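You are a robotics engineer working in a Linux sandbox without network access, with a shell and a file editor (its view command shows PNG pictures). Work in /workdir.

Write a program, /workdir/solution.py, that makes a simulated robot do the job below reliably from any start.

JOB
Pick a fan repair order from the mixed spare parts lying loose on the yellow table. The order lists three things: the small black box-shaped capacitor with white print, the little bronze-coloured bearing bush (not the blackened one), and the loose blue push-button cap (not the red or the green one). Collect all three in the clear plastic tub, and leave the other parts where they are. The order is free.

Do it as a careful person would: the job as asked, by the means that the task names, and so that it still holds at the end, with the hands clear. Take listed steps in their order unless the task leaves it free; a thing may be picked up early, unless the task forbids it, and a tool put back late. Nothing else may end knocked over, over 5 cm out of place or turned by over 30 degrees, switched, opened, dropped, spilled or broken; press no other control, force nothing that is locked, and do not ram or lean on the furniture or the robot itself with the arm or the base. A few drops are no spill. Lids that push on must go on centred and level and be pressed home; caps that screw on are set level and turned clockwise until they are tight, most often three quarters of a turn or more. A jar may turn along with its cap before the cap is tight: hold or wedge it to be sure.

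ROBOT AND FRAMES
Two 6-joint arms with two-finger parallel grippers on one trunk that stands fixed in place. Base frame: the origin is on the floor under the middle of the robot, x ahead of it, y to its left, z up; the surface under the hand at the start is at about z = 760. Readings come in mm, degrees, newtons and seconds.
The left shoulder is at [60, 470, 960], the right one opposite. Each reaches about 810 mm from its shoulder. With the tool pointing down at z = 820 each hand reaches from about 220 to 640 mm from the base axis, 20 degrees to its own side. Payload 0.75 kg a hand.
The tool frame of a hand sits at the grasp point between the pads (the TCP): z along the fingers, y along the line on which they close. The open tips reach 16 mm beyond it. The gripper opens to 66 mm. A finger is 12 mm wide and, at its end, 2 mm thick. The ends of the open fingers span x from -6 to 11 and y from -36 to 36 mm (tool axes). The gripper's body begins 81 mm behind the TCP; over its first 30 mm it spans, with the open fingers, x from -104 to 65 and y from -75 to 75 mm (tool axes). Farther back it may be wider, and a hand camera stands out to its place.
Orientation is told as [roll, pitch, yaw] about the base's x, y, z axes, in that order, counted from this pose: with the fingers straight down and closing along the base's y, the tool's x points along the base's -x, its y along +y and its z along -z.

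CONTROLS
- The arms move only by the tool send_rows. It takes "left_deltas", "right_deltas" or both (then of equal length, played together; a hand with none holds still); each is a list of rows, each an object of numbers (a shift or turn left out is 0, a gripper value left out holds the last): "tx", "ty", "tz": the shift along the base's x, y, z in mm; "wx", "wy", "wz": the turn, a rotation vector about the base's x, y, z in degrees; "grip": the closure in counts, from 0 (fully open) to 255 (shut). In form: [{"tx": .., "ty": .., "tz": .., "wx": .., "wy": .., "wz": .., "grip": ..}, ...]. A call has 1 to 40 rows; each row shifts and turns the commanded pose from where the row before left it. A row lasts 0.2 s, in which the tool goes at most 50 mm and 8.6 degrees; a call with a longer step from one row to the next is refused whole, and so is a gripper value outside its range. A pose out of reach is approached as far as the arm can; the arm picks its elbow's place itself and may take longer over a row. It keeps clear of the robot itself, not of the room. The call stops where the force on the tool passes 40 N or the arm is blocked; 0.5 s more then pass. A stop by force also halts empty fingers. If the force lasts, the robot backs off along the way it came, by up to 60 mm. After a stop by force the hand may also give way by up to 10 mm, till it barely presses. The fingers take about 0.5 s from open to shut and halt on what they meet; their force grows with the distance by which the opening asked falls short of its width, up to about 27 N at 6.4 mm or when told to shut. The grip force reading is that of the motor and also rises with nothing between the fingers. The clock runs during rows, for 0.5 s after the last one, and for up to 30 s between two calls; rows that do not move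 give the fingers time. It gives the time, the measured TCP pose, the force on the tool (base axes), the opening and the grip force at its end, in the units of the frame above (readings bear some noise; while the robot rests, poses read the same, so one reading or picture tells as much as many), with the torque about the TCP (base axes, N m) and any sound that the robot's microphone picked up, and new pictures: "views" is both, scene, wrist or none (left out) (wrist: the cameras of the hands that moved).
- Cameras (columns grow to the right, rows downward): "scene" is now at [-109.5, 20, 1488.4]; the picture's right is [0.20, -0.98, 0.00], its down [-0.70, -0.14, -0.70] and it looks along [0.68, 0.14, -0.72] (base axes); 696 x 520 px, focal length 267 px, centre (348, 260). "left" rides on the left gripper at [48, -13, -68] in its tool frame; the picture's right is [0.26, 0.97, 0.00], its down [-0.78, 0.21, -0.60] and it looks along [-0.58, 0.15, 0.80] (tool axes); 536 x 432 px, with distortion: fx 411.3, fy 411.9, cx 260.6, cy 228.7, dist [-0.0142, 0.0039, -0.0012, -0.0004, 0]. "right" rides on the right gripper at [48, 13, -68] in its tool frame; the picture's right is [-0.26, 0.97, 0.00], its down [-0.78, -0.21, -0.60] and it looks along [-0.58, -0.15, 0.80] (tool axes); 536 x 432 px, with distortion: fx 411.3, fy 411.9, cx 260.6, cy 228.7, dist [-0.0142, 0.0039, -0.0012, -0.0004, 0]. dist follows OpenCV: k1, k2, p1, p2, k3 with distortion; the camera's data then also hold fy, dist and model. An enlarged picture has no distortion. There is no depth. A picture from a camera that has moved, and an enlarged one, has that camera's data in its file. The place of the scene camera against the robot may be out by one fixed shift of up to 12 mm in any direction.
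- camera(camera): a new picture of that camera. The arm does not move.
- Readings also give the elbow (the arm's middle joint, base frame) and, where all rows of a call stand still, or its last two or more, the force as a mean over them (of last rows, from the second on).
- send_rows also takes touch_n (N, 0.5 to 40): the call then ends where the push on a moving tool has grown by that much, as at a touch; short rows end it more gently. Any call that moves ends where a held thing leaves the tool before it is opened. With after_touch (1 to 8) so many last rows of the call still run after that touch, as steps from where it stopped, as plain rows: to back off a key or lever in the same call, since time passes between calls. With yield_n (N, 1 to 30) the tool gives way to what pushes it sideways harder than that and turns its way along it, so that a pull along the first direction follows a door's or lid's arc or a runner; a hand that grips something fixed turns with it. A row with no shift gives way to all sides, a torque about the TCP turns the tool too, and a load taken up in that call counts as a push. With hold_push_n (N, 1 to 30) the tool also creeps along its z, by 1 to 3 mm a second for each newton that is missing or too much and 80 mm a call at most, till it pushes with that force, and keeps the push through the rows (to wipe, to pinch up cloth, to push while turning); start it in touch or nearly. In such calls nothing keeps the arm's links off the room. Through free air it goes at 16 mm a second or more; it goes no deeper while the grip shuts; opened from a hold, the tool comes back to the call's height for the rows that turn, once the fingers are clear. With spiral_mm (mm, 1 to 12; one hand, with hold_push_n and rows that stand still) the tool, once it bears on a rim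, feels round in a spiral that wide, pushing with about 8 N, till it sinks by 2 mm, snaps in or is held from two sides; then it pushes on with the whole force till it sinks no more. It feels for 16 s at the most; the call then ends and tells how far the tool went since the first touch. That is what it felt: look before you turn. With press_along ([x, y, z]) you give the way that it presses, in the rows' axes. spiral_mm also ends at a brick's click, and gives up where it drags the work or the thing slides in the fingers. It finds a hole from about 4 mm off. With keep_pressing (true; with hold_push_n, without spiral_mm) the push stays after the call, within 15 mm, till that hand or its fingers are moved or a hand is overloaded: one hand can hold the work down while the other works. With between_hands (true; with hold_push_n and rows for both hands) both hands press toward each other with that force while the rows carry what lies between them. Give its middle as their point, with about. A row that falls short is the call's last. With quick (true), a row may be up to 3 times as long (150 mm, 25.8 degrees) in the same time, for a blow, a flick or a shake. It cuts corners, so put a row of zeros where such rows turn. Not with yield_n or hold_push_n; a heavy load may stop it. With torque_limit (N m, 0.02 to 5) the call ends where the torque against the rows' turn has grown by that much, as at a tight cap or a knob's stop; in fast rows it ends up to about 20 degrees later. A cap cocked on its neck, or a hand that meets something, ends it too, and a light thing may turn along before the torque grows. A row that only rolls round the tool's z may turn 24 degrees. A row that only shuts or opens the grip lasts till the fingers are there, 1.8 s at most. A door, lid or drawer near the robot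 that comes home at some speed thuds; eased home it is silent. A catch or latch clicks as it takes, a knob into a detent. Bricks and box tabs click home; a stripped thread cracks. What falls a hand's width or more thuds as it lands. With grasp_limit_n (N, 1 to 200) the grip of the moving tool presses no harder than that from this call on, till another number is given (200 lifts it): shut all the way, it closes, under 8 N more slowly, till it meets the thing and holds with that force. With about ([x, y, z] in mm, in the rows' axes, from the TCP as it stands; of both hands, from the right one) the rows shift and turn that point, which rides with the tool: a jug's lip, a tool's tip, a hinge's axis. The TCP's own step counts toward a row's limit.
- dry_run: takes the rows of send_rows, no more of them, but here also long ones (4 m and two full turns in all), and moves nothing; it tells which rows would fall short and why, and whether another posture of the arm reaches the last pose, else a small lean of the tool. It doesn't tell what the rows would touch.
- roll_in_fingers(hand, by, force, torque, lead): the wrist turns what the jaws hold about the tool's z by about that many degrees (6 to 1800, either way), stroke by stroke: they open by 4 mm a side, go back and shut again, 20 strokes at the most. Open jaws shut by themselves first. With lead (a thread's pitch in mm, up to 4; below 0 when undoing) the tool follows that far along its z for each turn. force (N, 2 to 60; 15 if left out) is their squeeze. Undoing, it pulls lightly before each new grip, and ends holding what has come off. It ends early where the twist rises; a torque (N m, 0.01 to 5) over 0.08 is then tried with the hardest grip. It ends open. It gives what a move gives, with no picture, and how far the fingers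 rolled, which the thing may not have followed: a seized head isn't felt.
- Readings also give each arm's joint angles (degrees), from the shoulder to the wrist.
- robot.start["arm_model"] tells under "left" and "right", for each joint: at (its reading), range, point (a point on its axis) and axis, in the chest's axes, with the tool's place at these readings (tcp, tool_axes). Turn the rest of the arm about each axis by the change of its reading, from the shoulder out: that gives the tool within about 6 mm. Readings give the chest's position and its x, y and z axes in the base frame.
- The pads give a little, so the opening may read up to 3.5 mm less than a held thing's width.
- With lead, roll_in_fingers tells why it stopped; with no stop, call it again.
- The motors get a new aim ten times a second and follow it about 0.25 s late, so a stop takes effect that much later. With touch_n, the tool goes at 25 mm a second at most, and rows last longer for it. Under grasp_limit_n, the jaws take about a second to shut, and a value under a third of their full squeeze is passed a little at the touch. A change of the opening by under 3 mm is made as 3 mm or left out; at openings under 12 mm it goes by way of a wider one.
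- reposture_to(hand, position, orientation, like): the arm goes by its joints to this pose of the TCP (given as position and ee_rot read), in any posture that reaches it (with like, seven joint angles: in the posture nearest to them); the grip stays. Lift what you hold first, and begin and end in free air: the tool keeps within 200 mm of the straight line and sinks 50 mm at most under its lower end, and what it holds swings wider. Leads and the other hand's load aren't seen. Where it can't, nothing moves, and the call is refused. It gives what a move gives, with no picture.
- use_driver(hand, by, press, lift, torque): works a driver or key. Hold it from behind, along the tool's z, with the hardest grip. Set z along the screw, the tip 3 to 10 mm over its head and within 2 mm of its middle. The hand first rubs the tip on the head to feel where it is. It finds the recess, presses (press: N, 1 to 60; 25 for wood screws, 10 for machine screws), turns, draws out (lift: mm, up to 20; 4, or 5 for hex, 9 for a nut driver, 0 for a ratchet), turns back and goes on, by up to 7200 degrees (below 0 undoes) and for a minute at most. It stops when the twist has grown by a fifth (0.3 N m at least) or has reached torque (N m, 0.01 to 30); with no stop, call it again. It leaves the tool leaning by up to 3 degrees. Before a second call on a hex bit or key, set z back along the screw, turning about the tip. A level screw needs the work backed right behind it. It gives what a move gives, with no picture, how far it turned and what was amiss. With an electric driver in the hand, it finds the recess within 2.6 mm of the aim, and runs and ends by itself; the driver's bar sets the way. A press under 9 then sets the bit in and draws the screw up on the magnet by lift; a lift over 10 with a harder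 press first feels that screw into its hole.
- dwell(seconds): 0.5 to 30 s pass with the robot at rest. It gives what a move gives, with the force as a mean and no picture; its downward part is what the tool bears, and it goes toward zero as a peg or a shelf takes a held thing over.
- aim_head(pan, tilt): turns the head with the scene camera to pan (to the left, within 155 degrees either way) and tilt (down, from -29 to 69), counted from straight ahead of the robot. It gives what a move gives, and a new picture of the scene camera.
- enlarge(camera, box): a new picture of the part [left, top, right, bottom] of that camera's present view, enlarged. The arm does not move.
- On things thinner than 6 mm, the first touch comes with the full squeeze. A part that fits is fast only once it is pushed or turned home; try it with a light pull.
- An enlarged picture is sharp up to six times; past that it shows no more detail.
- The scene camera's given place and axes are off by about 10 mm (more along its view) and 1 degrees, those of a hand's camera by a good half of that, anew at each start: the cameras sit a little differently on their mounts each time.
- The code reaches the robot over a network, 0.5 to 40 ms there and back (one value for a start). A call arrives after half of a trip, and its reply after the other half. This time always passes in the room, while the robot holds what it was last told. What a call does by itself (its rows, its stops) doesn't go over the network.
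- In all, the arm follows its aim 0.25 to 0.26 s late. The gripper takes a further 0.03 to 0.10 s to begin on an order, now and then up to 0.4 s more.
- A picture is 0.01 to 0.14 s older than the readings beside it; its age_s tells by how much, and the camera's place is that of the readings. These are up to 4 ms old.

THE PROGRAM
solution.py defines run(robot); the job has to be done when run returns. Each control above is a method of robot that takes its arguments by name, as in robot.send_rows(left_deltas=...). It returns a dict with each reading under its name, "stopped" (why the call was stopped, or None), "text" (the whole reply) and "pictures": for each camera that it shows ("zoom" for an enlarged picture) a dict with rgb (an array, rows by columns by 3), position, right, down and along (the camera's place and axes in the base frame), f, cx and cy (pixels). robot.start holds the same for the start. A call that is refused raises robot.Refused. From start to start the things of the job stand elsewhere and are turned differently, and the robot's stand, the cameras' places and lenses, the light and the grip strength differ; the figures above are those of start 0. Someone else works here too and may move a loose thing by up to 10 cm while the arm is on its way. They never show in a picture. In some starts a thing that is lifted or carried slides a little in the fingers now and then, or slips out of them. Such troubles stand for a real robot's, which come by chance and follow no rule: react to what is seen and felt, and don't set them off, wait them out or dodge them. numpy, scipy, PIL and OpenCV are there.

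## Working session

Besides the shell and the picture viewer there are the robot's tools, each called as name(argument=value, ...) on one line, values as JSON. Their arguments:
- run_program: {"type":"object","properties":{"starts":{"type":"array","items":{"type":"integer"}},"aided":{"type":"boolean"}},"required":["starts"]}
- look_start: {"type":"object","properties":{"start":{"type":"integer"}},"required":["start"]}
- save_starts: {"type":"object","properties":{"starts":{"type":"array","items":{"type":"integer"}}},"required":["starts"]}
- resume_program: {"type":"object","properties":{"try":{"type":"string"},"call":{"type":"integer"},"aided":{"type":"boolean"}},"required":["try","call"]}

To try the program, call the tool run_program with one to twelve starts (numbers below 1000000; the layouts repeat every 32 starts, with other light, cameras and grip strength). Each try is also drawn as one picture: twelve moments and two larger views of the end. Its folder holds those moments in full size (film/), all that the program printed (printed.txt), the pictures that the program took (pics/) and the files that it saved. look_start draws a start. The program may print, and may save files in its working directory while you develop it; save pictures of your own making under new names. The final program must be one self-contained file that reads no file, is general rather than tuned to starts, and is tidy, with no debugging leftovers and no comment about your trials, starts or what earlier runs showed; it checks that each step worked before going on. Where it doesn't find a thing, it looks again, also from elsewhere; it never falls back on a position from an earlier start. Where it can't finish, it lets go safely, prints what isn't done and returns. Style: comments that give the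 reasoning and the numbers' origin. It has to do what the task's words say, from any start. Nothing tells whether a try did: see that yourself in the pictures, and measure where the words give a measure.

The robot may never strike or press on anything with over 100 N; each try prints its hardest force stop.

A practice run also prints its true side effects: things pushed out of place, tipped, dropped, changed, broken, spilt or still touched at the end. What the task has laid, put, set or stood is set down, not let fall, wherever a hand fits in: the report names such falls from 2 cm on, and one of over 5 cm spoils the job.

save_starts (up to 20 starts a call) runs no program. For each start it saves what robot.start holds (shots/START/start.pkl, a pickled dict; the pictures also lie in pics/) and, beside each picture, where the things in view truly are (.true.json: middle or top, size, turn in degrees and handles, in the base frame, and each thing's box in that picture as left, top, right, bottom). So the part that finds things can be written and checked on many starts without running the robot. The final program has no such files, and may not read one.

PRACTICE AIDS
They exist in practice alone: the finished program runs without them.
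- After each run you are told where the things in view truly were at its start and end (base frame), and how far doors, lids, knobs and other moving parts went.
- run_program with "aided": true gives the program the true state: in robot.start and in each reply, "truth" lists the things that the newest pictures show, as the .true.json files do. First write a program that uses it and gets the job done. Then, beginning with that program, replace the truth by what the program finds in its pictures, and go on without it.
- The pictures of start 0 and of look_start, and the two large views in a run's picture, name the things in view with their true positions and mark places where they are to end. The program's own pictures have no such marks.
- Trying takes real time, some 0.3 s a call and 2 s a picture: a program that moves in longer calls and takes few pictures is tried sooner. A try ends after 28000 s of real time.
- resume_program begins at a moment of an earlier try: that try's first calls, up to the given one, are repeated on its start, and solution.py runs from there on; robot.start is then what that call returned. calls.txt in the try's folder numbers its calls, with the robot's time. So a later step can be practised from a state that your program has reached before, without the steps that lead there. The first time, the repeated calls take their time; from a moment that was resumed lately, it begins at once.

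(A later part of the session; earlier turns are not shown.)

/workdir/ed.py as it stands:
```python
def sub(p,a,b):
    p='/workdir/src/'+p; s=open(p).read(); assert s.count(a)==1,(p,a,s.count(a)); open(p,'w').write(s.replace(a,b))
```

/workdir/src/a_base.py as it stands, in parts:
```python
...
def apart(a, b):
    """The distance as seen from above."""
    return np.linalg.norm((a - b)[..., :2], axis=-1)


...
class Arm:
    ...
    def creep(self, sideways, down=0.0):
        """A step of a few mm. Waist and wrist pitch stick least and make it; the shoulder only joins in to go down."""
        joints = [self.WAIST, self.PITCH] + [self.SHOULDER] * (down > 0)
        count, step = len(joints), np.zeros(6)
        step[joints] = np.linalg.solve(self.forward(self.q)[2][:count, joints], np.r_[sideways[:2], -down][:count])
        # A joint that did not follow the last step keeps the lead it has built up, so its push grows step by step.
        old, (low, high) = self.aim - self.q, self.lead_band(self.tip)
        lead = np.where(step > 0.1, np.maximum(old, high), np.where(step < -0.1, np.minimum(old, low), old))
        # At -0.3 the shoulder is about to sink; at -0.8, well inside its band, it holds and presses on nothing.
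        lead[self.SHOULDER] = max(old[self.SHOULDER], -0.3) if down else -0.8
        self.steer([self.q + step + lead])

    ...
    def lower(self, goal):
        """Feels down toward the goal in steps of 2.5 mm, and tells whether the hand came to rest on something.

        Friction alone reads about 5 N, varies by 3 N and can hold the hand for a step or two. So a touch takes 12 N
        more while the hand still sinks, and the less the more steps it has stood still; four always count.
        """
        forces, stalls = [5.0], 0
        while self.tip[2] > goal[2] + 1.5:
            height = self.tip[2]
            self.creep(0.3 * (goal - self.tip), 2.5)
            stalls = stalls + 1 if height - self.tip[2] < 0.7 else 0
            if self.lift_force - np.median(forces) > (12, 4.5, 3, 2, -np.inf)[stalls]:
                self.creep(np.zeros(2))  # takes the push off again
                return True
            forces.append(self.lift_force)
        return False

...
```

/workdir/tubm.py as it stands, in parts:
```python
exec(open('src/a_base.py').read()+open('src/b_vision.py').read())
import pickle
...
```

```bash
cd /workdir && cp -r src src_v6 && ls runs | tail -5 && cat src/z_debug.py && grep -n "lower" -B14 -A8 runs/024_*324*/log.txt | head -120
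```

```text
022_start350
023_start324
024_start324
024_start340
024_start356


# ---- debugging wrappers ----
import pickle, time
np.set_printoptions(precision=1, suppress=True, linewidth=200)
LOGF = open('log.txt', 'w'); COUNT = [0]; STATE = {}
def log(*a): print(*a, file=LOGF, flush=True)
def overlay(v, found, tub=None):
    im = np.clip(v.rgb, 0, 255).astype(np.uint8).copy()
    im[v.hidden] = im[v.hidden] // 2 + np.array([0, 0, 60], np.uint8)
    for t in found:
        h = silhouette(v, t.shape.points, t.at, t.yaw); cv2.polylines(im, [np.round(h * 16).astype(np.int32)], True, (255, 0, 255), 1, cv2.LINE_AA, 4)
        cv2.putText(im, f'{t.name[:7]} {t.match:.2f}', tuple((h.max(0) + [-30, 12]).astype(int).tolist()), 0, .45, (255, 255, 255), 1, cv2.LINE_AA)
    if tub is not None:
        for p in v.project(placed(np.vstack(TUB_LINES), tub.at, tub.yaw))[::3]:
            if abs(p).max() < 2000: cv2.circle(im, tuple(p.round().astype(int).tolist()), 1, (255, 0, 0), -1)
        cv2.putText(im, f'tub {tub.match:.2f} {tub.at[2]-761:.0f}', (5, 30), 0, .5, (255, 255, 255), 1, cv2.LINE_AA)
    return im
def save(im, tag):
    COUNT[0] += 1; cv2.imwrite(f'o{COUNT[0]:03d}_{tag}.jpg', im[..., ::-1]); return COUNT[0]
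def brief(t): return f'{t.name[:7]} {t.at[:2]} y{t.yaw:.0f} m{t.match:.2f}' + ('' if t.shape is None or t.shape is KINDS[t.name][1][0] else ' ODD')
_ft = find_things
def find_things(view, names=KINDS):
    f = _ft(view, names); g = sorted(f, key=lambda t: -t.match); g = [t for i, t in enumerate(g) if all(apart(t.at, o.at) > 12 for o in g[:i])]
    n = save(overlay(view, g), 'w' if view.hidden.any() else 's')
    if view.hidden.any(): log(f'   #{n}', [brief(t) for t in g])
    return f
_rc = Job.recognise
def rc(self, views):
    t = _rc(self, views); log(f'   rec #{COUNT[0]}', [brief(x) for x in t.values()]); return t
Job.recognise = rc
def dump(v, n, **k): pickle.dump(dict(png=cv2.imencode('.png', np.uint8(v.rgb))[1], hidden=np.packbits(v.hidden), position=v.position, axes=v.axes, focal=v.focal, middle=v.middle, **k), open(f'v{n:03d}.pkl', 'wb'))
_ot = Arm.open_to
def ot(self, w):
    job = STATE['job']
    if job.held and STATE['stage'] == 'deliver':
        log(f'  STAT release {job.held} z {self.tip[2]:.1f} lean {self.lean:.0f} plan z {job.plan.at[2]:.0f} ')
    _ot(self, w)
Arm.open_to = ot
_st = Job.sight_tub
def st(self):
    o = self.offset; _st(self); STATE['tub'] = STATE['last']; log('  STAT tubshift', self.offset - o, 'offset', self.offset)
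Job.sight_tub = st
_tb = find_tub
def find_tub(views, middle, reach, *a, **k):
    t = _tb(views, middle, reach, *a, **k)
    if reach < 300 and views[0].hidden.any(): log(f'   tub {t.at} y{t.yaw:.0f} m{t.match:.2f}', '#%d' % save(overlay(views[0], [], t), 't')); dump(views[0], COUNT[0], expected=middle, yaw=t.yaw); STATE['last'] = t
    return t
_rd = Arm.read
def rd(self, reply):
    if len(reply.get('text', '')) and ('short' in reply['text'] or reply.get('stopped')) and 'arm_model' not in reply: log('   TEXT', reply['text'].split('time_s')[0][:300].replace('\n', ' '))
    _rd(self, reply); self.force = np.array(reply[self.side + '_wrist_force']); self.squeeze = reply[self.side + '_grip_force']
Arm.read = rd
def truth(robot, tag):
    if False:
        T = robot.camera(camera='scene')['truth']; T = T if isinstance(T, list) else T.get('things', T)
        log('     TRUE', tag, [f"{t['name'][:9]} {np.array(t.get('centre', t.get('top')))} y{t.get('yaw')} t{t.get('tilt')}" for t in T if any(k in t['name'] for k in ('tub', 'capacitor', 'blue', 'bush'))])
def wrap(cls, name):
    f = getattr(cls, name)
    def g(self, *a, **k):
        r = None
        try:
            r = f(self, *a, **k); return r
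        finally:
            log(f' {self.side[0]} {name}', *[np.round(x, 1) for x in a], '->', r, self.tip, 'err', (self.tip - a[0]) if a and np.ndim(a[0]) else '', f'w{self.width:.1f} sq{self.squeeze:.1f} F', self.force, f'yaw {self.yaw:.0f} lean {self.lean:.0f} q', self.q.round())
            truth(self.robot, name)
    setattr(cls, name, g)
for n in ('go', 'align', 'lower', 'open_to', 'jump'): wrap(Arm, n)
_send = Arm.send
def send(self, rows, **o):
    try: _send(self, rows, **o)
    finally:
        if len(rows) == 1: log(f'      . {self.tip} w{self.width:.1f} F {self.force} lead {None if self.aim is None else self.aim - self.q}')
Arm.send = send
_ch = Planner.cheapest
def ch(self, *a):
    p = _ch(self, *a)
    log('  plan', p and f'{p.arm.side} c{p.cost:.0f} at {p.at} yaw {p.yaw:.0f} lean {p.lean} open {p.opening:.0f} room {room(p.hand_points(), self.posts):.1f} loose {room(p.hand_points(), self.loose):.1f}'); return p
Planner.cheapest = ch
_cal = HandCamera.calibrate
def cal(self, v):
    _cal(self, v); log('  calib', self.arm.side, self.place, round(self.trust, 2))
HandCamera.calibrate = cal
_gr = Job.grip
def gr(self, name):
    arm = self.busy; f = sorted(find_things(self.cameras[arm].look(), [name]), key=lambda t: apart(t.at, arm.tip))
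    if f: log('  STAT touch', name, f'z {arm.tip[2]:.1f} lean {arm.lean:.0f}', 'off', placed(f[0].at - arm.tip, 0, -arm.yaw)[:2], f'm{f[0].match:.2f}')
    _gr(self, name); log('  STAT width', name, round(arm.width, 1))
Job.grip = gr
def stage(name):
    f = getattr(Job, name)
    def g(self, *a):
        log('==', name, *a); STATE['stage'] = name; STATE['job'] = self
        try: return f(self, *a)
        except Trouble as t: log('!! TROUBLE', name, t); raise
    setattr(Job, name, g)
for n in ('pick', 'deliver', 'survey', 'search', 'make_way', 'put_on_table'): stage(n)
28- r align [ 260.3 -400.5  761. ] -> None [ 260.2 -399.9  787.5] err [-0.2  0.5 26.5] w54.9 sq0.0 F [1.7 1.6 7.3] yaw -65 lean -0 q [ 18.  -0. 149.   0.  31.  83.]
29-      . [ 260.2 -400.6  783.8] w54.9 F [2.1 2.3 7.8] lead [-0.1 -0.   0.1  0.1 -0.1  0. ]
30-      . [ 260.6 -400.5  782.3] w54.9 F [ 0.2 -0.2  7.5] lead [-0.1  0.2  0.1  0.1 -0.4  0. ]
31-      . [ 260.8 -400.5  779.5] w54.9 F [2.7 0.5 7.7] lead [-0.   0.2  0.1  0.1 -0.2  0. ]
32-      . [ 261.  -400.4  777. ] w54.9 F [1.3 0.9 8.4] lead [-0.   0.2  0.   0.1 -0.1  0. ]
33-      . [ 261.7 -400.3  774.6] w54.9 F [1.3 1.3 7.3] lead [ 0.   0.3  0.   0.  -0.   0.1]
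34-      . [ 261.3 -400.4  772.1] w54.9 F [0.9 0.7 7.6] lead [ 0.   0.3 -0.   0.1 -0.1 -0. ]
35-      . [ 261.5 -400.4  769.3] w54.9 F [2.  1.4 7.3] lead [ 0.1  0.2 -0.   0.1 -0.1 -0. ]
36-      . [ 261.6 -400.2  767.4] w54.9 F [1.6 0.9 6.9] lead [ 0.   0.4 -0.   0.1 -0.2 -0.1]
37-      . [ 261.3 -400.4  764.9] w54.9 F [ 3.  -0.1  8. ] lead [ 0.1  0.4 -0.1  0.1 -0.  -0.1]
38-      . [ 261.5 -400.4  762. ] w54.9 F [1.4 1.3 7.9] lead [ 0.1  0.3 -0.2  0.1  0.  -0. ]
39-      . [ 261.6 -400.3  759.9] w54.5 F [ 0.3 -2.5 13.2] lead [ 0.1  0.4 -0.2  0.1 -0.2 -0. ]
40-      . [ 262.1 -400.2  759.7] w54.1 F [-6.9 -1.5 31.6] lead [ 0.2  1.1 -0.2  0.  -0.5  0.1]
41-      . [ 262.  -400.1  759.7] w54.1 F [0.8 0.3 1.7] lead [ 0.2 -0.8 -0.2 -0.2 -0.5  0.4]
42: r lower [ 260.3 -400.5  747. ] -> True [ 262.  -400.1  759.7] err [ 1.6  0.4 12.7] w54.1 sq0.1 F [0.8 0.3 1.7] yaw -65 lean -0 q [ 18.   7. 150.   0.  23.  83.]
43-   #8 ['capacit [ 261.8 -400.5] y25 m1.02']
44-  STAT touch capacitor z 759.7 lean -0 off [ 0.3 -0.3] m1.02
45-      . [ 261.4 -400.4  759.8] w52.4 F [-2.9 -0.3  0.3] lead [ 0.3 -0.7 -0.4 -0.2 -0.5  0.2]
46-      . [ 260.8 -401.2  760. ] w55.3 F [-2.8 -1.8 -1.8] lead [ 0.3 -0.5 -0.5  0.  -0.4  0.1]
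47- r open_to 55.0 -> None [ 260.8 -401.2  760. ] err  w55.3 sq0.1 F [-2.8 -1.8 -1.8] yaw -65 lean -0 q [ 18.   7. 150.   0.  23.  83.]
48-!! TROUBLE pick the fingers did not close on the capacitor
49-== make_way
50- r go [ 260.8 -401.2  819. ] -65.0 -0.0 -> None [ 262.7 -401.1  820.3] err [2.  0.1 1.3] w55.3 sq0.1 F [  0.9  -0.6 -12.1] yaw -65 lean 0 q [ 18.  -8. 147.  -0.  40.  83.]
--
76- r align [ 259.9 -400.3  761. ] -> None [ 259.8 -399.8  786.6] err [-0.1  0.5 25.6] w54.9 sq0.0 F [ 6.9  0.8 -3. ] yaw 114 lean 7 q [  13.    1.  149.   13.   33. -112.]
77-      . [ 261.8 -400.1  785.4] w54.9 F [-0.7  0.4  7.8] lead [-0.3  0.   0.1  0.2 -0.2 -0.6]
78-      . [ 262.1 -400.   783.7] w54.9 F [ 3.  -1.1  7.7] lead [-0.2  0.3  0.1  0.1 -0.  -0.6]
79-      . [ 262.4 -399.9  781.6] w54.9 F [1.5 1.2 8.6] lead [-0.2  0.4  0.1 -0.1 -0.1 -0.2]
80-      . [ 260.1 -401.1  778.3] w54.9 F [-3.5  0.8  7.1] lead [ 0.1  0.2  0.  -0.2 -0.5  0.4]
81-      . [ 261.5 -401.2  775.7] w54.9 F [ 1.3 -1.8  8. ] lead [-0.   0.2  0.1  0.3 -0.1 -0.5]
82-      . [ 260.5 -400.8  773.4] w54.9 F [-0.2 -2.1  8.2] lead [ 0.1  0.3 -0.   0.3 -0.3 -0.3]
83-      . [ 261.4 -400.2  771.7] w54.9 F [ 4.  -0.6  7.7] lead [ 0.2  0.5  0.  -0.1 -0.2  0. ]
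84-      . [ 258.7 -400.7  767.8] w54.9 F [-1.6 -0.1  7. ] lead [ 0.3  0.2 -0.2 -0.2 -0.3  0.4]
85-      . [ 260.5 -400.3  765.8] w54.9 F [ 2.3 -1.8  7.4] lead [ 0.3  0.3 -0.1 -0.3 -0.1  0.4]
86-      . [ 259.5 -399.7  763.3] w54.9 F [-1.5 -2.7  6.6] lead [-0.1  0.3 -0.1  0.2 -0.3 -0.7]
87-      . [ 259.7 -400.   760.9] w54.7 F [-1.3 -3.4 11.7] lead [-0.1  0.3 -0.1  0.1 -0.3 -0.5]
88-      . [ 260.5 -399.8  760.8] w53.6 F [-5.5 -5.  23.9] lead [-0.1  0.9 -0.1  0.3 -0.8 -0.7]
89-      . [ 260.6 -399.6  760.8] w53.4 F [-0.6 -3.6  7.2] lead [-0.1 -0.8 -0.1  0.2 -0.6 -0.6]
90: r lower [ 259.9 -400.3  747. ] -> True [ 260.6 -399.6  760.8] err [ 0.7  0.7 13.8] w53.4 sq0.0 F [-0.6 -3.6  7.2] yaw 115 lean 6 q [  14.    7.  149.   13.   26. -112.]
91-   #16 ['capacit [ 260.4 -401.4] y21 m1.02', 'capacit [ 265.3 -422.9] y49 m0.69 ODD']
92-  STAT touch capacitor z 760.8 lean 6 off [-1.6  0.9] m1.02
93-      . [ 261.9 -398.4  760.7] w36.3 F [-1.8  1.2  0.5] lead [-0.2 -0.8 -0.1 -0.1 -0.3 -0. ]
94-  STAT width capacitor 36.3
95- r go [ 261.9 -398.4  819. ] 115.5 5.9 -> None [ 263.8 -397.9  820. ] err [2.  0.5 1. ] w36.3 sq15.5 F [  0.    0.1 -11. ] yaw 115 lean 6 q [  15.   -6.  146.    8.   41. -107.]
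96-== deliver
97-  plan left c43 at [469.5 -36.7 761. ] yaw -26 lean 20 open 45 room 6.7 loose 50.0
98-  plan right c20 at [478.5 -71.3 761. ] yaw 44 lean 15 open 45 room 8.8 loose 50.0
--
122-      . [483.  -59.5 801.2] w36.3 F [-8.1 -8.3  4.4] lead [ 0.1 -0.5 -0.2 -0.1 -0.5  0. ]
123-      . [484.1 -58.4 799.6] w36.3 F [2.6 2.8 5.7] lead [ 0.  -0.2 -0.2 -0.1 -0.1  0. ]
124-      . [483.6 -59.  796.7] w36.3 F [-1.7 -1.3  4.2] lead [ 0.  -0.2 -0.3 -0.1 -0.3  0. ]
125-      . [483.4 -59.2 792.6] w36.3 F [-7.2 -6.5  5.1] lead [ 0.  -0.4 -0.3 -0.1 -0.3  0. ]
126-      . [483.1 -59.3 789.5] w36.3 F [-7.  -7.6  3.4] lead [ 0.  -0.3 -0.4 -0.1 -0.3  0. ]
127-      . [483.3 -59.1 789. ] w36.3 F [0.6 1.  5.7] lead [-0.  -0.1 -0.4 -0.1 -0.4  0. ]
128-      . [482.3 -60.1 783.3] w36.3 F [-9.4 -9.8  3.5] lead [-0.  -0.4 -0.4 -0.1 -0.6  0. ]
129-      . [482.5 -60.2 779.3] w36.3 F [-9.9 -8.7  4.7] lead [-0.  -0.5 -0.3 -0.1 -0.7  0. ]
130-      . [482.9 -59.6 776.3] w36.3 F [-8.1 -7.3  4.4] lead [-0.  -0.3 -0.3 -0.1 -0.5  0. ]
131-      . [483.  -59.8 773.4] w36.3 F [-9.3 -9.1  4.7] lead [-0.  -0.4 -0.3 -0.1 -0.7  0.1]
132-      . [483.5 -59.  771. ] w36.3 F [-6.  -5.4  4.2] lead [-0.1 -0.3 -0.2 -0.  -0.6 -0.1]
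133-      . [484.2 -58.6 769.7] w36.3 F [-5.3 -5.   7.3] lead [-0.  -0.2 -0.3 -0.  -0.5 -0.1]
134-      . [484.7 -58.2 769.7] w36.3 F [-5.6 -3.9  9. ] lead [-0.   0.1 -0.3 -0.1 -0.4  0.1]
135-      . [485.3 -57.7 769.8] w36.3 F [-4.9 -4.2  2.6] lead [-0.  -0.8 -0.3 -0.1 -0.2  0.1]
136: r lower [484.  -59.1 747. ] -> True [485.3 -57.7 769.8] err [ 1.3  1.4 22.8] w36.3 sq15.5 F [-4.9 -4.2  2.6] yaw 44 lean 15 q [44. 50. 65.  0. 50. -0.]
137-  STAT release capacitor z 769.8 lean 15 plan z 761 
138-      . [485.3 -57.7 769.6] w45.2 F [2.6 3.3 2. ] lead [-0.  -0.8 -0.3 -0.1 -0.2  0.1]
139- r open_to 45.3 -> None [485.3 -57.7 769.6] err  w45.2 sq0.0 F [2.6 3.3 2. ] yaw 44 lean 15 q [44. 50. 65.  0. 50. -0.]
140-== make_way
141- r go [485.3 -57.7 819. ] 44.1 15.0 -> None [486.8 -56.9 820.8] err [1.5 0.8 1.8] w45.2 sq0.1 F [-0.1  0.1 -9.4] yaw 44 lean 15 q [44. 46. 63.  0. 56. -0.]
142- r go [ 439.7 -159.8  931. ] 44.2 15.1 -> None [ 439.8 -158.6  932. ] err [0.1 1.2 1. ] w45.2 sq0.1 F [12.8 11.4 -2. ] yaw 44 lean 15 q [39. 18. 88.  2. 58. -6.]
143- r go [ 330. -400.  990.] 0 0 -> None [ 331.6 -397.8  989.8] err [ 1.6  2.2 -0.2] w45.2 sq0.1 F [12.9  3.5  1.1] yaw 0 lean 0 q [ 15. -13. 115.  -0.  78.  14.]
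144- r jump [ 330. -400.  990.] -> None [ 330.1 -398.6  989.5] err [ 0.1  1.4 -0.5] w45.2 sq0.1 F [2.7 2.6 5.3] yaw 0 lean -0 q [ 15. -13. 115.   0.  78.  14.]
--
163- r go [286.8  77.4 782. ] 37.8 14 -> None [285.3  77.5 780.7] err [-1.6  0.1 -1.3] w33.1 sq0.1 F [ -7.8 -19.    4.3] yaw 38 lean 14 q [70. 51. 60. -9. 57. 37.]
164-   #33 ['bronze  [286.2  77.6] y0 m0.95']
165-      . [288.5  80.4 783.7] w33.1 F [ -5.7 -11.3   3.3] lead [-0.2 -0.9 -0.2  0.  -0.6  0. ]
166-      . [287.3  77.1 782.9] w33.1 F [-3.5 -9.6  0.5] lead [-0.1 -0.9 -0.  -0.2 -0.1  0.3]
167-      . [287.5  77.8 783.2] w33.1 F [-0.2  0.2  3. ] lead [-0.1 -0.8 -0.1 -0.1 -0.3  0.2]
168- r align [287.2  78.3 761. ] -> None [287.5  77.8 783.2] err [ 0.3 -0.5 22.2] w33.1 sq0.0 F [-0.2  0.2  3. ] yaw 38 lean 14 q [70. 51. 60. -9. 58. 36.]
169-      . [288.3  77.8 779.9] w33.1 F [-1.4 -2.2  4.8] lead [-0.1 -0.4 -0.   0.2 -0.3  0. ]
170-      . [287.3  76.  773.6] w33.1 F [ -4.6 -13.3   4. ] lead [-0.  -0.6 -0.  -0.  -0.5  0.2]
171-      . [287.5  77.2 770.5] w33.1 F [1.3 3.7 5. ] lead [-0.  -0.3 -0.2  0.  -0.1  0.1]
172-      . [287.   75.8 766.2] w33.1 F [-2.9 -9.5  5. ] lead [-0.  -0.4 -0.3  0.1 -0.4  0.1]
173-      . [286.9  75.4 761.5] w33.1 F [ -4.9 -16.3   5.5] lead [-0.  -0.6 -0.2  0.1 -0.7 -0. ]
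174-      . [287.1  76.9 760. ] w32.7 F [-0.8 -4.7  7.8] lead [ 0.  -0.2 -0.2  0.  -0.6 -0. ]
175-      . [287.1  77.  760. ] w32.5 F [-3.2 -9.9 11.3] lead [-0.   0.1 -0.3  0.1 -0.8 -0.1]
176-      . [287.3  78.4 760.3] w33.1 F [1.2 2.2 2.3] lead [-0.  -0.8 -0.3  0.1 -0.5 -0.1]
177: r lower [287.2  78.3 747. ] -> True [287.3  78.4 760.3] err [ 0.1  0.1 13.3] w33.1 sq0.1 F [1.2 2.2 2.3] yaw 38 lean 14 q [70. 54. 60. -9. 55. 36.]
178-   #34 ['bronze  [285.8  76.9] y0 m0.94']
179-  STAT touch bronze bush z 760.3 lean 14 off [-2.1 -0.3] m0.94
180-      . [287.4  79.4 759.8] w14.1 F [ -4.7 -14.4   2.1] lead [-0.  -0.9 -0.3  0.1 -0.1 -0.1]
181-  STAT width bronze bush 14.1
182- r go [287.4  79.4 819. ] 38.0 13.9 -> None [287.9  78.9 818. ] err [ 0.5 -0.5 -1. ] w14.1 sq14.7 F [ 0.4 -0.2 -8.9] yaw 38 lean 14 q [70. 49. 58. -8. 62. 35.]
183-== deliver
184-  plan left c49 at [480.  -30.5 761. ] yaw -50 lean 20 open 23 room 6.7 loose 11.8
185-  plan right c16 at [492.8  -8.7 761. ] yaw 72 lean 30 open 23 room 11.6 loose 16.5
--
209-      . [493.4   3.8 799.7] w14.1 F [-0.8 -1.1  5. ] lead [ 0.2 -0.3 -0.4 -0.1 -0.2 -0. ]
210-      . [493.7   3.9 797.3] w14.1 F [1.  0.5 5.3] lead [ 0.2 -0.3 -0.4 -0.1 -0.2  0.1]
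211-      . [492.9   3.5 792.3] w14.1 F [-5.7 -4.8  4.6] lead [ 0.2 -0.4 -0.6 -0.1  0.   0. ]
212-      . [492.2   4.7 789.8] w14.1 F [-4.8 -6.8  5.5] lead [ 0.  -0.3 -0.5  0.3 -0.2 -0.2]
213-      . [492.8   4.5 786.7] w14.1 F [-4.1 -5.3  5.1] lead [ 0.  -0.4 -0.5  0.2 -0.1 -0.1]
214-      . [492.4   4.2 783.3] w14.1 F [-7.8 -8.1  5.1] lead [ 0.1 -0.4 -0.4  0.2 -0.4 -0. ]
215-      . [492.8   4.4 781. ] w14.1 F [-4.3 -4.   4.5] lead [ 0.1 -0.3 -0.5  0.1 -0.2  0.1]
216-      . [492.7   4.6 778.2] w14.1 F [-3.9 -3.9  4.1] lead [ 0.1 -0.4 -0.4 -0.  -0.3  0.3]
217-      . [491.6   3.7 773.1] w14.1 F [-12.9 -12.8   5. ] lead [-0.  -0.5 -0.4  0.4 -0.4 -0.6]
218-      . [491.4   3.  767.5] w14.1 F [-14.3 -14.4   5.7] lead [ 0.  -0.6 -0.2  0.4 -0.6 -0.6]
219-      . [494.    5.3 766.8] w14.1 F [-2.6 -3.5  7.4] lead [ 0.1 -0.3 -0.   0.  -0.1  0. ]
220-      . [494.3   5.5 766.8] w14.1 F [ 0.3 -0.4  8. ] lead [ 0.1 -0.1 -0.1  0.1  0.  -0. ]
221-      . [494.4   5.6 766.7] w14.1 F [-10.7 -11.1  10.1] lead [ 0.1  0.1 -0.   0.1 -0.  -0. ]
222-      . [494.4   5.7 766.8] w14.1 F [6.  4.5 3.4] lead [ 0.1 -0.8 -0.   0.1 -0.1 -0. ]
223: r lower [492.6   4.2 747. ] -> True [494.4   5.7 766.8] err [ 1.7  1.5 19.8] w14.1 sq13.6 F [6.  4.5 3.4] yaw 70 lean 29 q [ 44.  55.  61.  20.  40. -39.]
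224-  STAT release bronze bush z 766.8 lean 29 plan z 761 
225-      . [494.2   5.6 766.5] w22.8 F [4.3 4.2 2.4] lead [ 0.  -0.8 -0.1  0.1  0.1 -0.2]
226- r open_to 23.1 -> None [494.2   5.6 766.5] err  w22.8 sq0.0 F [4.3 4.2 2.4] yaw 70 lean 29 q [ 44.  55.  61.  20.  40. -39.]
227-== make_way
228- r go [494.2   5.6 819. ] 70.1 29.2 -> None [495.1   6.1 819.4] err [0.9 0.5 0.4] w23.0 sq0.0 F [-0.4 -0.5 -8.5] yaw 70 lean 29 q [ 44.  50.  59.  18.  46. -36.]
229- r go [ 445.6 -115.7  931. ] 70.2 25 -> None [ 445.5 -114.   932.3] err [-0.1  1.7  1.3] w23.0 sq0.1 F [14.2 10.8 -2.8] yaw 70 lean 25 q [ 37.  21.  87.  17.  52. -41.]
230- r go [ 330. -400.  990.] 0 0 -> None [ 329.8 -399.4  990.9] err [-0.2  0.6  0.9] w23.0 sq0.0 F [12.1  3.6  1.8] yaw 0 lean 0 q [ 14. -14. 115.   0.  79.  14.]
231- r jump [ 330. -400.  990.] -> None [ 329.2 -399.9  989.7] err [-0.8  0.1 -0.3] w23.0 sq0.0 F [1.9 1.1 6.5] yaw 0 lean -0 q [ 14. -13. 115.   0.  79.  14.]
--
```

```bash
cd /workdir && cat src/e_plan.py
```

```text
# ---------------------------------------------------------------------------------------------------------------
# Choosing the hand's pose
# ---------------------------------------------------------------------------------------------------------------

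RELEASE = 9.0  # the fingers open by this much to let go: clear of the part, yet slim enough for the tub


@dataclass
class Plan:
    """A pose of one hand's fingertips, for gripping or for letting go. An easy one costs about 0, a tight one 50."""

    cost: float
    arm: Arm
    at: np.ndarray
    yaw: float
    lean: float
    opening: float
    load: float = 0.0  # how far a held part reaches ahead of the fingers' middle and behind it

    def hand_points(self):
        """Points on the tapering fingers, the camera, the gripper's body and the held part.

        Camera and body are placed by the robot's data, the fingers' taper is that of FINGER_EDGE. The line between
        the fingertips counts too: what crosses it, such as the tub's wall, would be gripped as well.
        """
        fingers = [(x, sign * (self.opening / 2 + y), -h) for h in (0, 9, 18, 27, 36, 45, 56) for sign in (-1, 1)
                   for x in (-5.5 - 0.35 * h, 0, 5.5 + 0.21 * h) for y in (0, 2 + 0.45 * h)]
        between = [(0, y * self.opening, 0) for y in np.linspace(-0.5, 0.5, 21)]
        camera = [(x, y, z) for x, z in ((35, -76), (48, -70), (60, -78)) for y in (-24, -8, 8, 24)]
        body = [(x, y, -97) for x in (-107, 62) for y in range(-75, 76, 15)]
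        held = [(x * self.load, y * (self.opening - RELEASE) / 2, 0)
                for x, y in product(np.linspace(-1, 1, 5), repeat=2) if self.load]
        return np.array(fingers + between + camera + body + held) @ tool_axes(self.yaw, self.lean).T + self.at

    def like(self, other):
        return (self.arm is other.arm and apart(self.at, other.at) < 20
                and abs(wrapped(self.yaw - other.yaw)) < 20 and abs(self.lean - other.lean) < 10)


def posts_of(thing):
    """A thing as upright posts: rows of x, y, radius and height. The tub's wall flares, so its foot stands 12 high."""
    if thing.name == "tub":
        groups = [(TUB_RIM[::3], 3, 40), (TUB_FOOT[::2], 0, 12)]
    elif thing.shape.turns:
        half = thing.shape.size[:2] / 2 + thing.shape.tabs - 4
        grid = [(x * half[0], y * half[1], 0) for x, y in product(np.linspace(-1, 1, 5), repeat=2)]
        groups = [(np.array(grid), 4.5, thing.shape.size[2])]
    else:
        groups = [(np.zeros((1, 3)), thing.shape.size[0] / 2, thing.shape.size[2])]
    return np.vstack([np.c_[placed(points, thing.at, thing.yaw)[:, :2], np.tile([radius, top], (len(points), 1))]
                      for points, radius, top in groups])


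def room(points, posts):
    """The least gap, up to 50 mm, that these points leave to the posts as they come straight down to their places."""
    posts = posts[apart(posts[:, :2], points[0, :2]) < 200]
    beside = distance.cdist(points[:, :2], posts[:, :2]) - posts[:, 2]
    above = points[:, 2:] - TABLE_Z - posts[:, 3]
    return np.maximum(beside, above).min(initial=50.0)


def stance_cost(arm, at, yaw, lean):
    """The hand works best upright and facing away from its shoulder; a lean extends its reach.

    With the wrist over 580 mm out the arm is nearly straight and its force reading goes wild; under 170 it is folded.
    """
    x, y, _ = at - arm.shoulder
    swing = abs(wrapped(yaw - math.degrees(math.atan2(y, x))))
    back = WRIST * math.sin(math.radians(lean))
    reach = math.hypot(x - back * math.cos(math.radians(yaw)), y - back * math.sin(math.radians(yaw)))
    if not 170 < reach < 580 or swing > 115:
        return np.inf
    return 0.03 * swing + 0.1 * lean + 0.006 * lean ** 2 + 0.02 * max(0.0, reach - 545, 220 - reach) ** 2


class Planner:
    """Finds hand poses that miss the `posts` and, as far as may be, the `loose` posts of the parts in the tub.

    Places are as the head camera sees them; for the arms they lie `offset` farther on.
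    """

    def __init__(self, posts, loose, failed, offset):
        self.posts, self.loose, self.failed, self.offset = posts, loose, failed, offset

    def cheapest(self, plans, wanted):
        """The best plan or None. Less room than `wanted` costs extra, and so does repeating a plan that has failed.

        The weights only rank the evils: to graze a thing (60) is worse than a hand-over (25) or a lean of 45
        degrees (17), and one failure (12) is enough to bring up the next best pose.
        """
        best = None
        for plan in sorted(plans, key=lambda plan: plan.cost):
            if plan.cost >= (best.cost if best else np.inf):
                break
            points = plan.hand_points()
            free, gap = room(points, self.posts), room(points, self.loose)
            plan.cost += 60 * max(0.0, 1 - free / wanted) ** 2 + 12 * sum(map(plan.like, self.failed))
            # A loose part may be nudged, so it weighs less; but to come down on it is worse than a hand-over.
            plan.cost += 16 * max(0.0, 1 - gap / 16) ** 2 + 20 * (gap < 1)
            if free > 0 and (not best or plan.cost < best.cost):
                best = plan
        return best

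    def grasp(self, arm, thing):
        """A round part is gripped from any side; another one across two faces, at need 6 mm off its middle."""
        shape = thing.shape
        if shape.turns:
            # Which side has the tabs is not known, so the opening allows for them on both.
            grips = [(thing.yaw + 90 * (axis + 1) + half, shape.size[axis], 2 * shape.tabs[axis], shift)
                     for axis, half, shift in product((0, 1), (0, 180), (0, -6, 6))]
        else:
            grips = [(arm.bearing(thing.at) + swing, shape.size[0], 0, 0) for swing in range(-105, 106, 15)]
        plans = []
        # 9 mm to spare at each finger, or 5 in a tight spot, cover an aim that is good to about 3 mm.
        for (yaw, width, tabs, shift), lean, spare in product(grips, (0, 7, 14, 20, 25, 30, 35), (18, 10)):
            # Leaning fingers reach past the part, so that they pass through its middle 5 mm above the table.
            at = thing.at + (shift + 5 * np.tan(np.radians(lean))) * heading(yaw)
            cost = stance_cost(arm, at + self.offset, yaw, lean) + 0.15 * lean
            cost += tabs + 3 * abs(shift) + 0.5 * (18 - spare)
            # The camera should have a free line of sight to the part.
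            sight = at + np.linspace([15, 0, -28], [45, 0, -84], 8) @ tool_axes(yaw, lean).T
            plans.append(Plan(cost + 6 * (room(sight, self.posts) < 8), arm, at, yaw, lean, width + tabs + spare))
        return self.cheapest(plans, 12)

    def set_down(self, arm, spots, width, wanted):
        load = 22 if width > 22 else 8  # half of the capacitor with its tabs, or half of a small part
        plans = []
        for at, cost in spots:
            for yaw, lean in product(arm.bearing(at) + np.array([-25, 0, 25]), range(0, 51, 5)):
                stance = stance_cost(arm, at + self.offset, yaw, lean)
                plans.append(Plan(cost + stance, arm, at, yaw, lean, width + RELEASE, load))
        return self.cheapest(plans, wanted)

    def into_tub(self, arm, tub, width):
        """A spot on the tub's floor, by choice near one of its corners, to leave room for the other parts.

        Where a leaning hand does not fit in that far, it lets go 13 mm higher, which is a fall of under 2 cm. The last
        resort is 34 mm, about the rim's height.
        """
        spots = [(placed(np.array([x, y, drop]), tub.at, tub.yaw), 0.2 * (88 - abs(x) - abs(y)) + cost)
                 for x in range(-32, 33, 8) for y in range(-56, 57, 8) for drop, cost in ((0, 0), (13, 26), (34, 120))]
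        return self.set_down(arm, spots, width, 12)

    def onto_table(self, arm, tub, width, edge, near, slack):
        """A spot within about `slack` of `near`. It is aimed at blind, so it wants 40 mm of room and 75 to the edge."""
        spots = [np.array([x, y, TABLE_Z]) for x in np.arange(edge + 75, 540, 15) for y in range(-510, 400, 15)]
        spots = [(at, 0.1 * max(0.0, apart(at, near) - slack)) for at in spots if not (tub and inside(tub, at, 25))]
        return self.set_down(arm, spots, width, 40)
```

```bash
cd /workdir && grep -n "TROUBLE" -B22 -A8 runs/024_*356*/log.txt | head -80; cat runs/024_*356*/printed.txt
```

```text
34- r align [ 260.7 -400.4  761. ] -> None [ 260.8 -399.9  785.9] err [ 0.2  0.5 24.9] w55.0 sq0.1 F [ 5.   2.7 -5.9] yaw -67 lean 0 q [ 19.  -0. 150.  -0.  30.  86.]
35-      . [ 262.5 -399.6  785. ] w55.0 F [-2.5  0.6  8. ] lead [-0.3  0.1 -0.2  0.1 -0.2 -0.1]
36-      . [ 263.2 -399.8  782.8] w55.0 F [-2.  -0.6  5.5] lead [-0.2  0.2 -0.2  0.1  0.1 -0.2]
37-      . [ 262.6 -400.2  780.6] w55.0 F [-2.6  0.6  6.6] lead [-0.2  0.3 -0.2  0.2 -0.3 -0.2]
38-      . [ 262.2 -400.2  777.4] w55.0 F [-2.3  0.6  7.6] lead [-0.2  0.1 -0.2  0.2 -0.  -0.3]
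39-      . [ 262.4 -400.1  775.3] w55.0 F [-3.   1.3  7.8] lead [-0.1  0.2 -0.2  0.  -0.3 -0.1]
40-      . [ 263.  -399.8  773.1] w55.0 F [ 0.1 -2.   6.3] lead [-0.2  0.2 -0.2  0.2  0.  -0.5]
41-      . [ 262.5 -399.9  770.6] w55.0 F [-0.5  0.3  7.6] lead [-0.1  0.3 -0.3  0.  -0.  -0.2]
42-      . [ 263.  -399.6  767.6] w55.0 F [ 1.4 -0.7  7.7] lead [-0.1  0.1 -0.2  0.   0.1 -0.2]
43-      . [ 262.7 -399.6  765.6] w55.0 F [-0.9  0.5  6.7] lead [-0.2  0.3 -0.3  0.  -0.2 -0.3]
44-      . [ 263.2 -399.5  762.9] w55.0 F [0.2 1.8 7.9] lead [-0.1  0.2 -0.3  0.   0.2 -0.3]
45-      . [ 263.  -399.7  760.4] w55.0 F [-1.9  0.7 11.7] lead [-0.1  0.2 -0.3  0.  -0.1 -0.1]
46-      . [ 263.1 -399.8  759.8] w55.4 F [0.3 3.3 8.9] lead [-0.1  0.7 -0.3  0.  -0.5 -0.2]
47-      . [ 263.2 -399.9  759.3] w55.2 F [-8.  -2.6 33.5] lead [-0.   1.3 -0.4  0.  -0.7 -0.2]
48-      . [ 263.2 -399.8  759.3] w55.2 F [-7.9 -1.6  9.9] lead [-0.1 -0.8 -0.4  0.  -0.7 -0.2]
49- r lower [ 260.7 -400.4  747. ] -> True [ 263.2 -399.8  759.3] err [ 2.5  0.6 12.3] w55.2 sq0.3 F [-7.9 -1.6  9.9] yaw -67 lean 0 q [ 18.   7. 150.  -0.  23.  86.]
50-   #8 ['capacit [ 261.2 -400.2] y24 m1.00']
51-  STAT touch capacitor z 759.3 lean 0 off [-0.4 -2. ] m1.00
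52-      . [ 262.9 -400.   759.4] w54.6 F [-8.7 -2.   7.6] lead [-0.  -0.7 -0.5  0.  -0.5 -0.3]
53-   TEXT 
54-      . [ 261.4 -400.9  759.7] w58.3 F [3.9 1.1 1.3] lead None
55- r open_to 55.0 -> None [ 261.4 -400.9  759.7] err  w58.3 sq0.0 F [3.9 1.1 1.3] yaw -67 lean 0 q [ 18.   7. 150.   0.  23.  85.]
56:!! TROUBLE pick stopped in row 1 (right hand): the force on the tool passed its limit at 55 N (the readings are from after the stop); the commanded pose is now the measured one
57-== make_way
58- r jump [ 257.1 -401.4  865.4] -67.6 0.0 -> None [ 253.7 -402.4  859.2] err [-3.4 -1.  -6.2] w58.3 sq0.0 F [ 4.   2.6 -9. ] yaw -67 lean -0 q [ 18. -15. 145.   0.  52.  86.]
59- r go [ 276.6 -401.7  931. ] -67.5 -0.1 -> None [ 278.7 -400.5  932.2] err [2.1 1.2 1.2] w58.3 sq0.1 F [ 2.3  2.7 -8.9] yaw -68 lean -0 q [ 17. -20. 133.   0.  68.  84.]
60- r go [ 330. -400.  990.] 0 0 -> None [ 330.5 -398.8  991.8] err [0.5 1.2 1.8] w58.3 sq0.0 F [-10.   -1.3  -6.1] yaw 0 lean 0 q [ 14. -14. 115.   0.  78.  14.]
61- r jump [ 330. -400.  990.] -> None [ 329.4 -399.1  990.2] err [-0.6  0.9  0.2] w58.3 sq0.1 F [0.2 1.4 6.3] yaw 0 lean 0 q [ 14. -14. 115.   0.  78.  14.]
62-      . [ 329.4 -399.4  989.4] w66.0 F [-3.1  0.9  2.2] lead [-0.   0.1 -0.2 -0.2  0.2  0.2]
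63- r open_to 66 -> None [ 329.4 -399.4  989.4] err  w66.0 sq0.1 F [-3.1  0.9  2.2] yaw 0 lean -0 q [ 14. -14. 115.   0.  78.  14.]
64-== survey
Looking again: stopped in row 1 (right hand): the force on the tool passed its limit at 55 N (the readings are from after the stop); the commanded pose is now the measured one
All three parts are in the tub.
```

```bash
cd /workdir && python3 - <<'EOF'
from ed import sub
sub('a_base.py', '''        # At -0.3 the shoulder is about to sink; at -0.8, well inside its band, it holds and presses on nothing.
        lead[self.SHOULDER] = max(old[self.SHOULDER], -0.3) if down else -0.8
''', '''        # At -0.3 the shoulder is about to sink; at -1.4, or at the end of a narrower band, it holds and barely presses.
        lead[self.SHOULDER] = max(old[self.SHOULDER], -0.3) if down else max(low[self.SHOULDER], -1.4)
''')
sub('a_base.py', '''        """Feels down toward the goal in steps of 2.5 mm, and tells whether the hand came to rest on something.

        Friction alone reads about 5 N, varies by 3 N and can hold the hand for a step or two. So a touch takes 12 N
        more while the hand still sinks, and the less the more steps it has stood still; four always count.
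        """
        forces, stalls = [5.0], 0
        while self.tip[2] > goal[2] + 1.5:
            height = self.tip[2]
            self.creep(0.3 * (goal - self.tip), 2.5)
            stalls = stalls + 1 if height - self.tip[2] < 0.7 else 0
''', '''        """Feels down toward the goal in small steps, and tells whether the hand came to rest on something.

        A step of 2.5 mm adds up to 5 N. Within 400 mm of the shoulder the arm is stiffer, and the steps are shorter.
        Friction alone reads about 5 N, varies by 3 N and can hold the hand for a step or two. So a touch takes 12 N
        more while the hand still sinks, and the less the more steps it has stood still; four always count.
        """
        step = 2.5 * min(1.0, apart(goal, self.shoulder) / 400)
        forces, stalls = [5.0], 0
        while self.tip[2] > goal[2] + 1.5:
            height = self.tip[2]
            self.creep(0.3 * (goal - self.tip), step)
            stalls = stalls + 1 if height - self.tip[2] < 0.28 * step else 0
''')
EOF
sh build.sh && awk 'length>120' src/[a-f]_*.py
```

```text
(no output)
```

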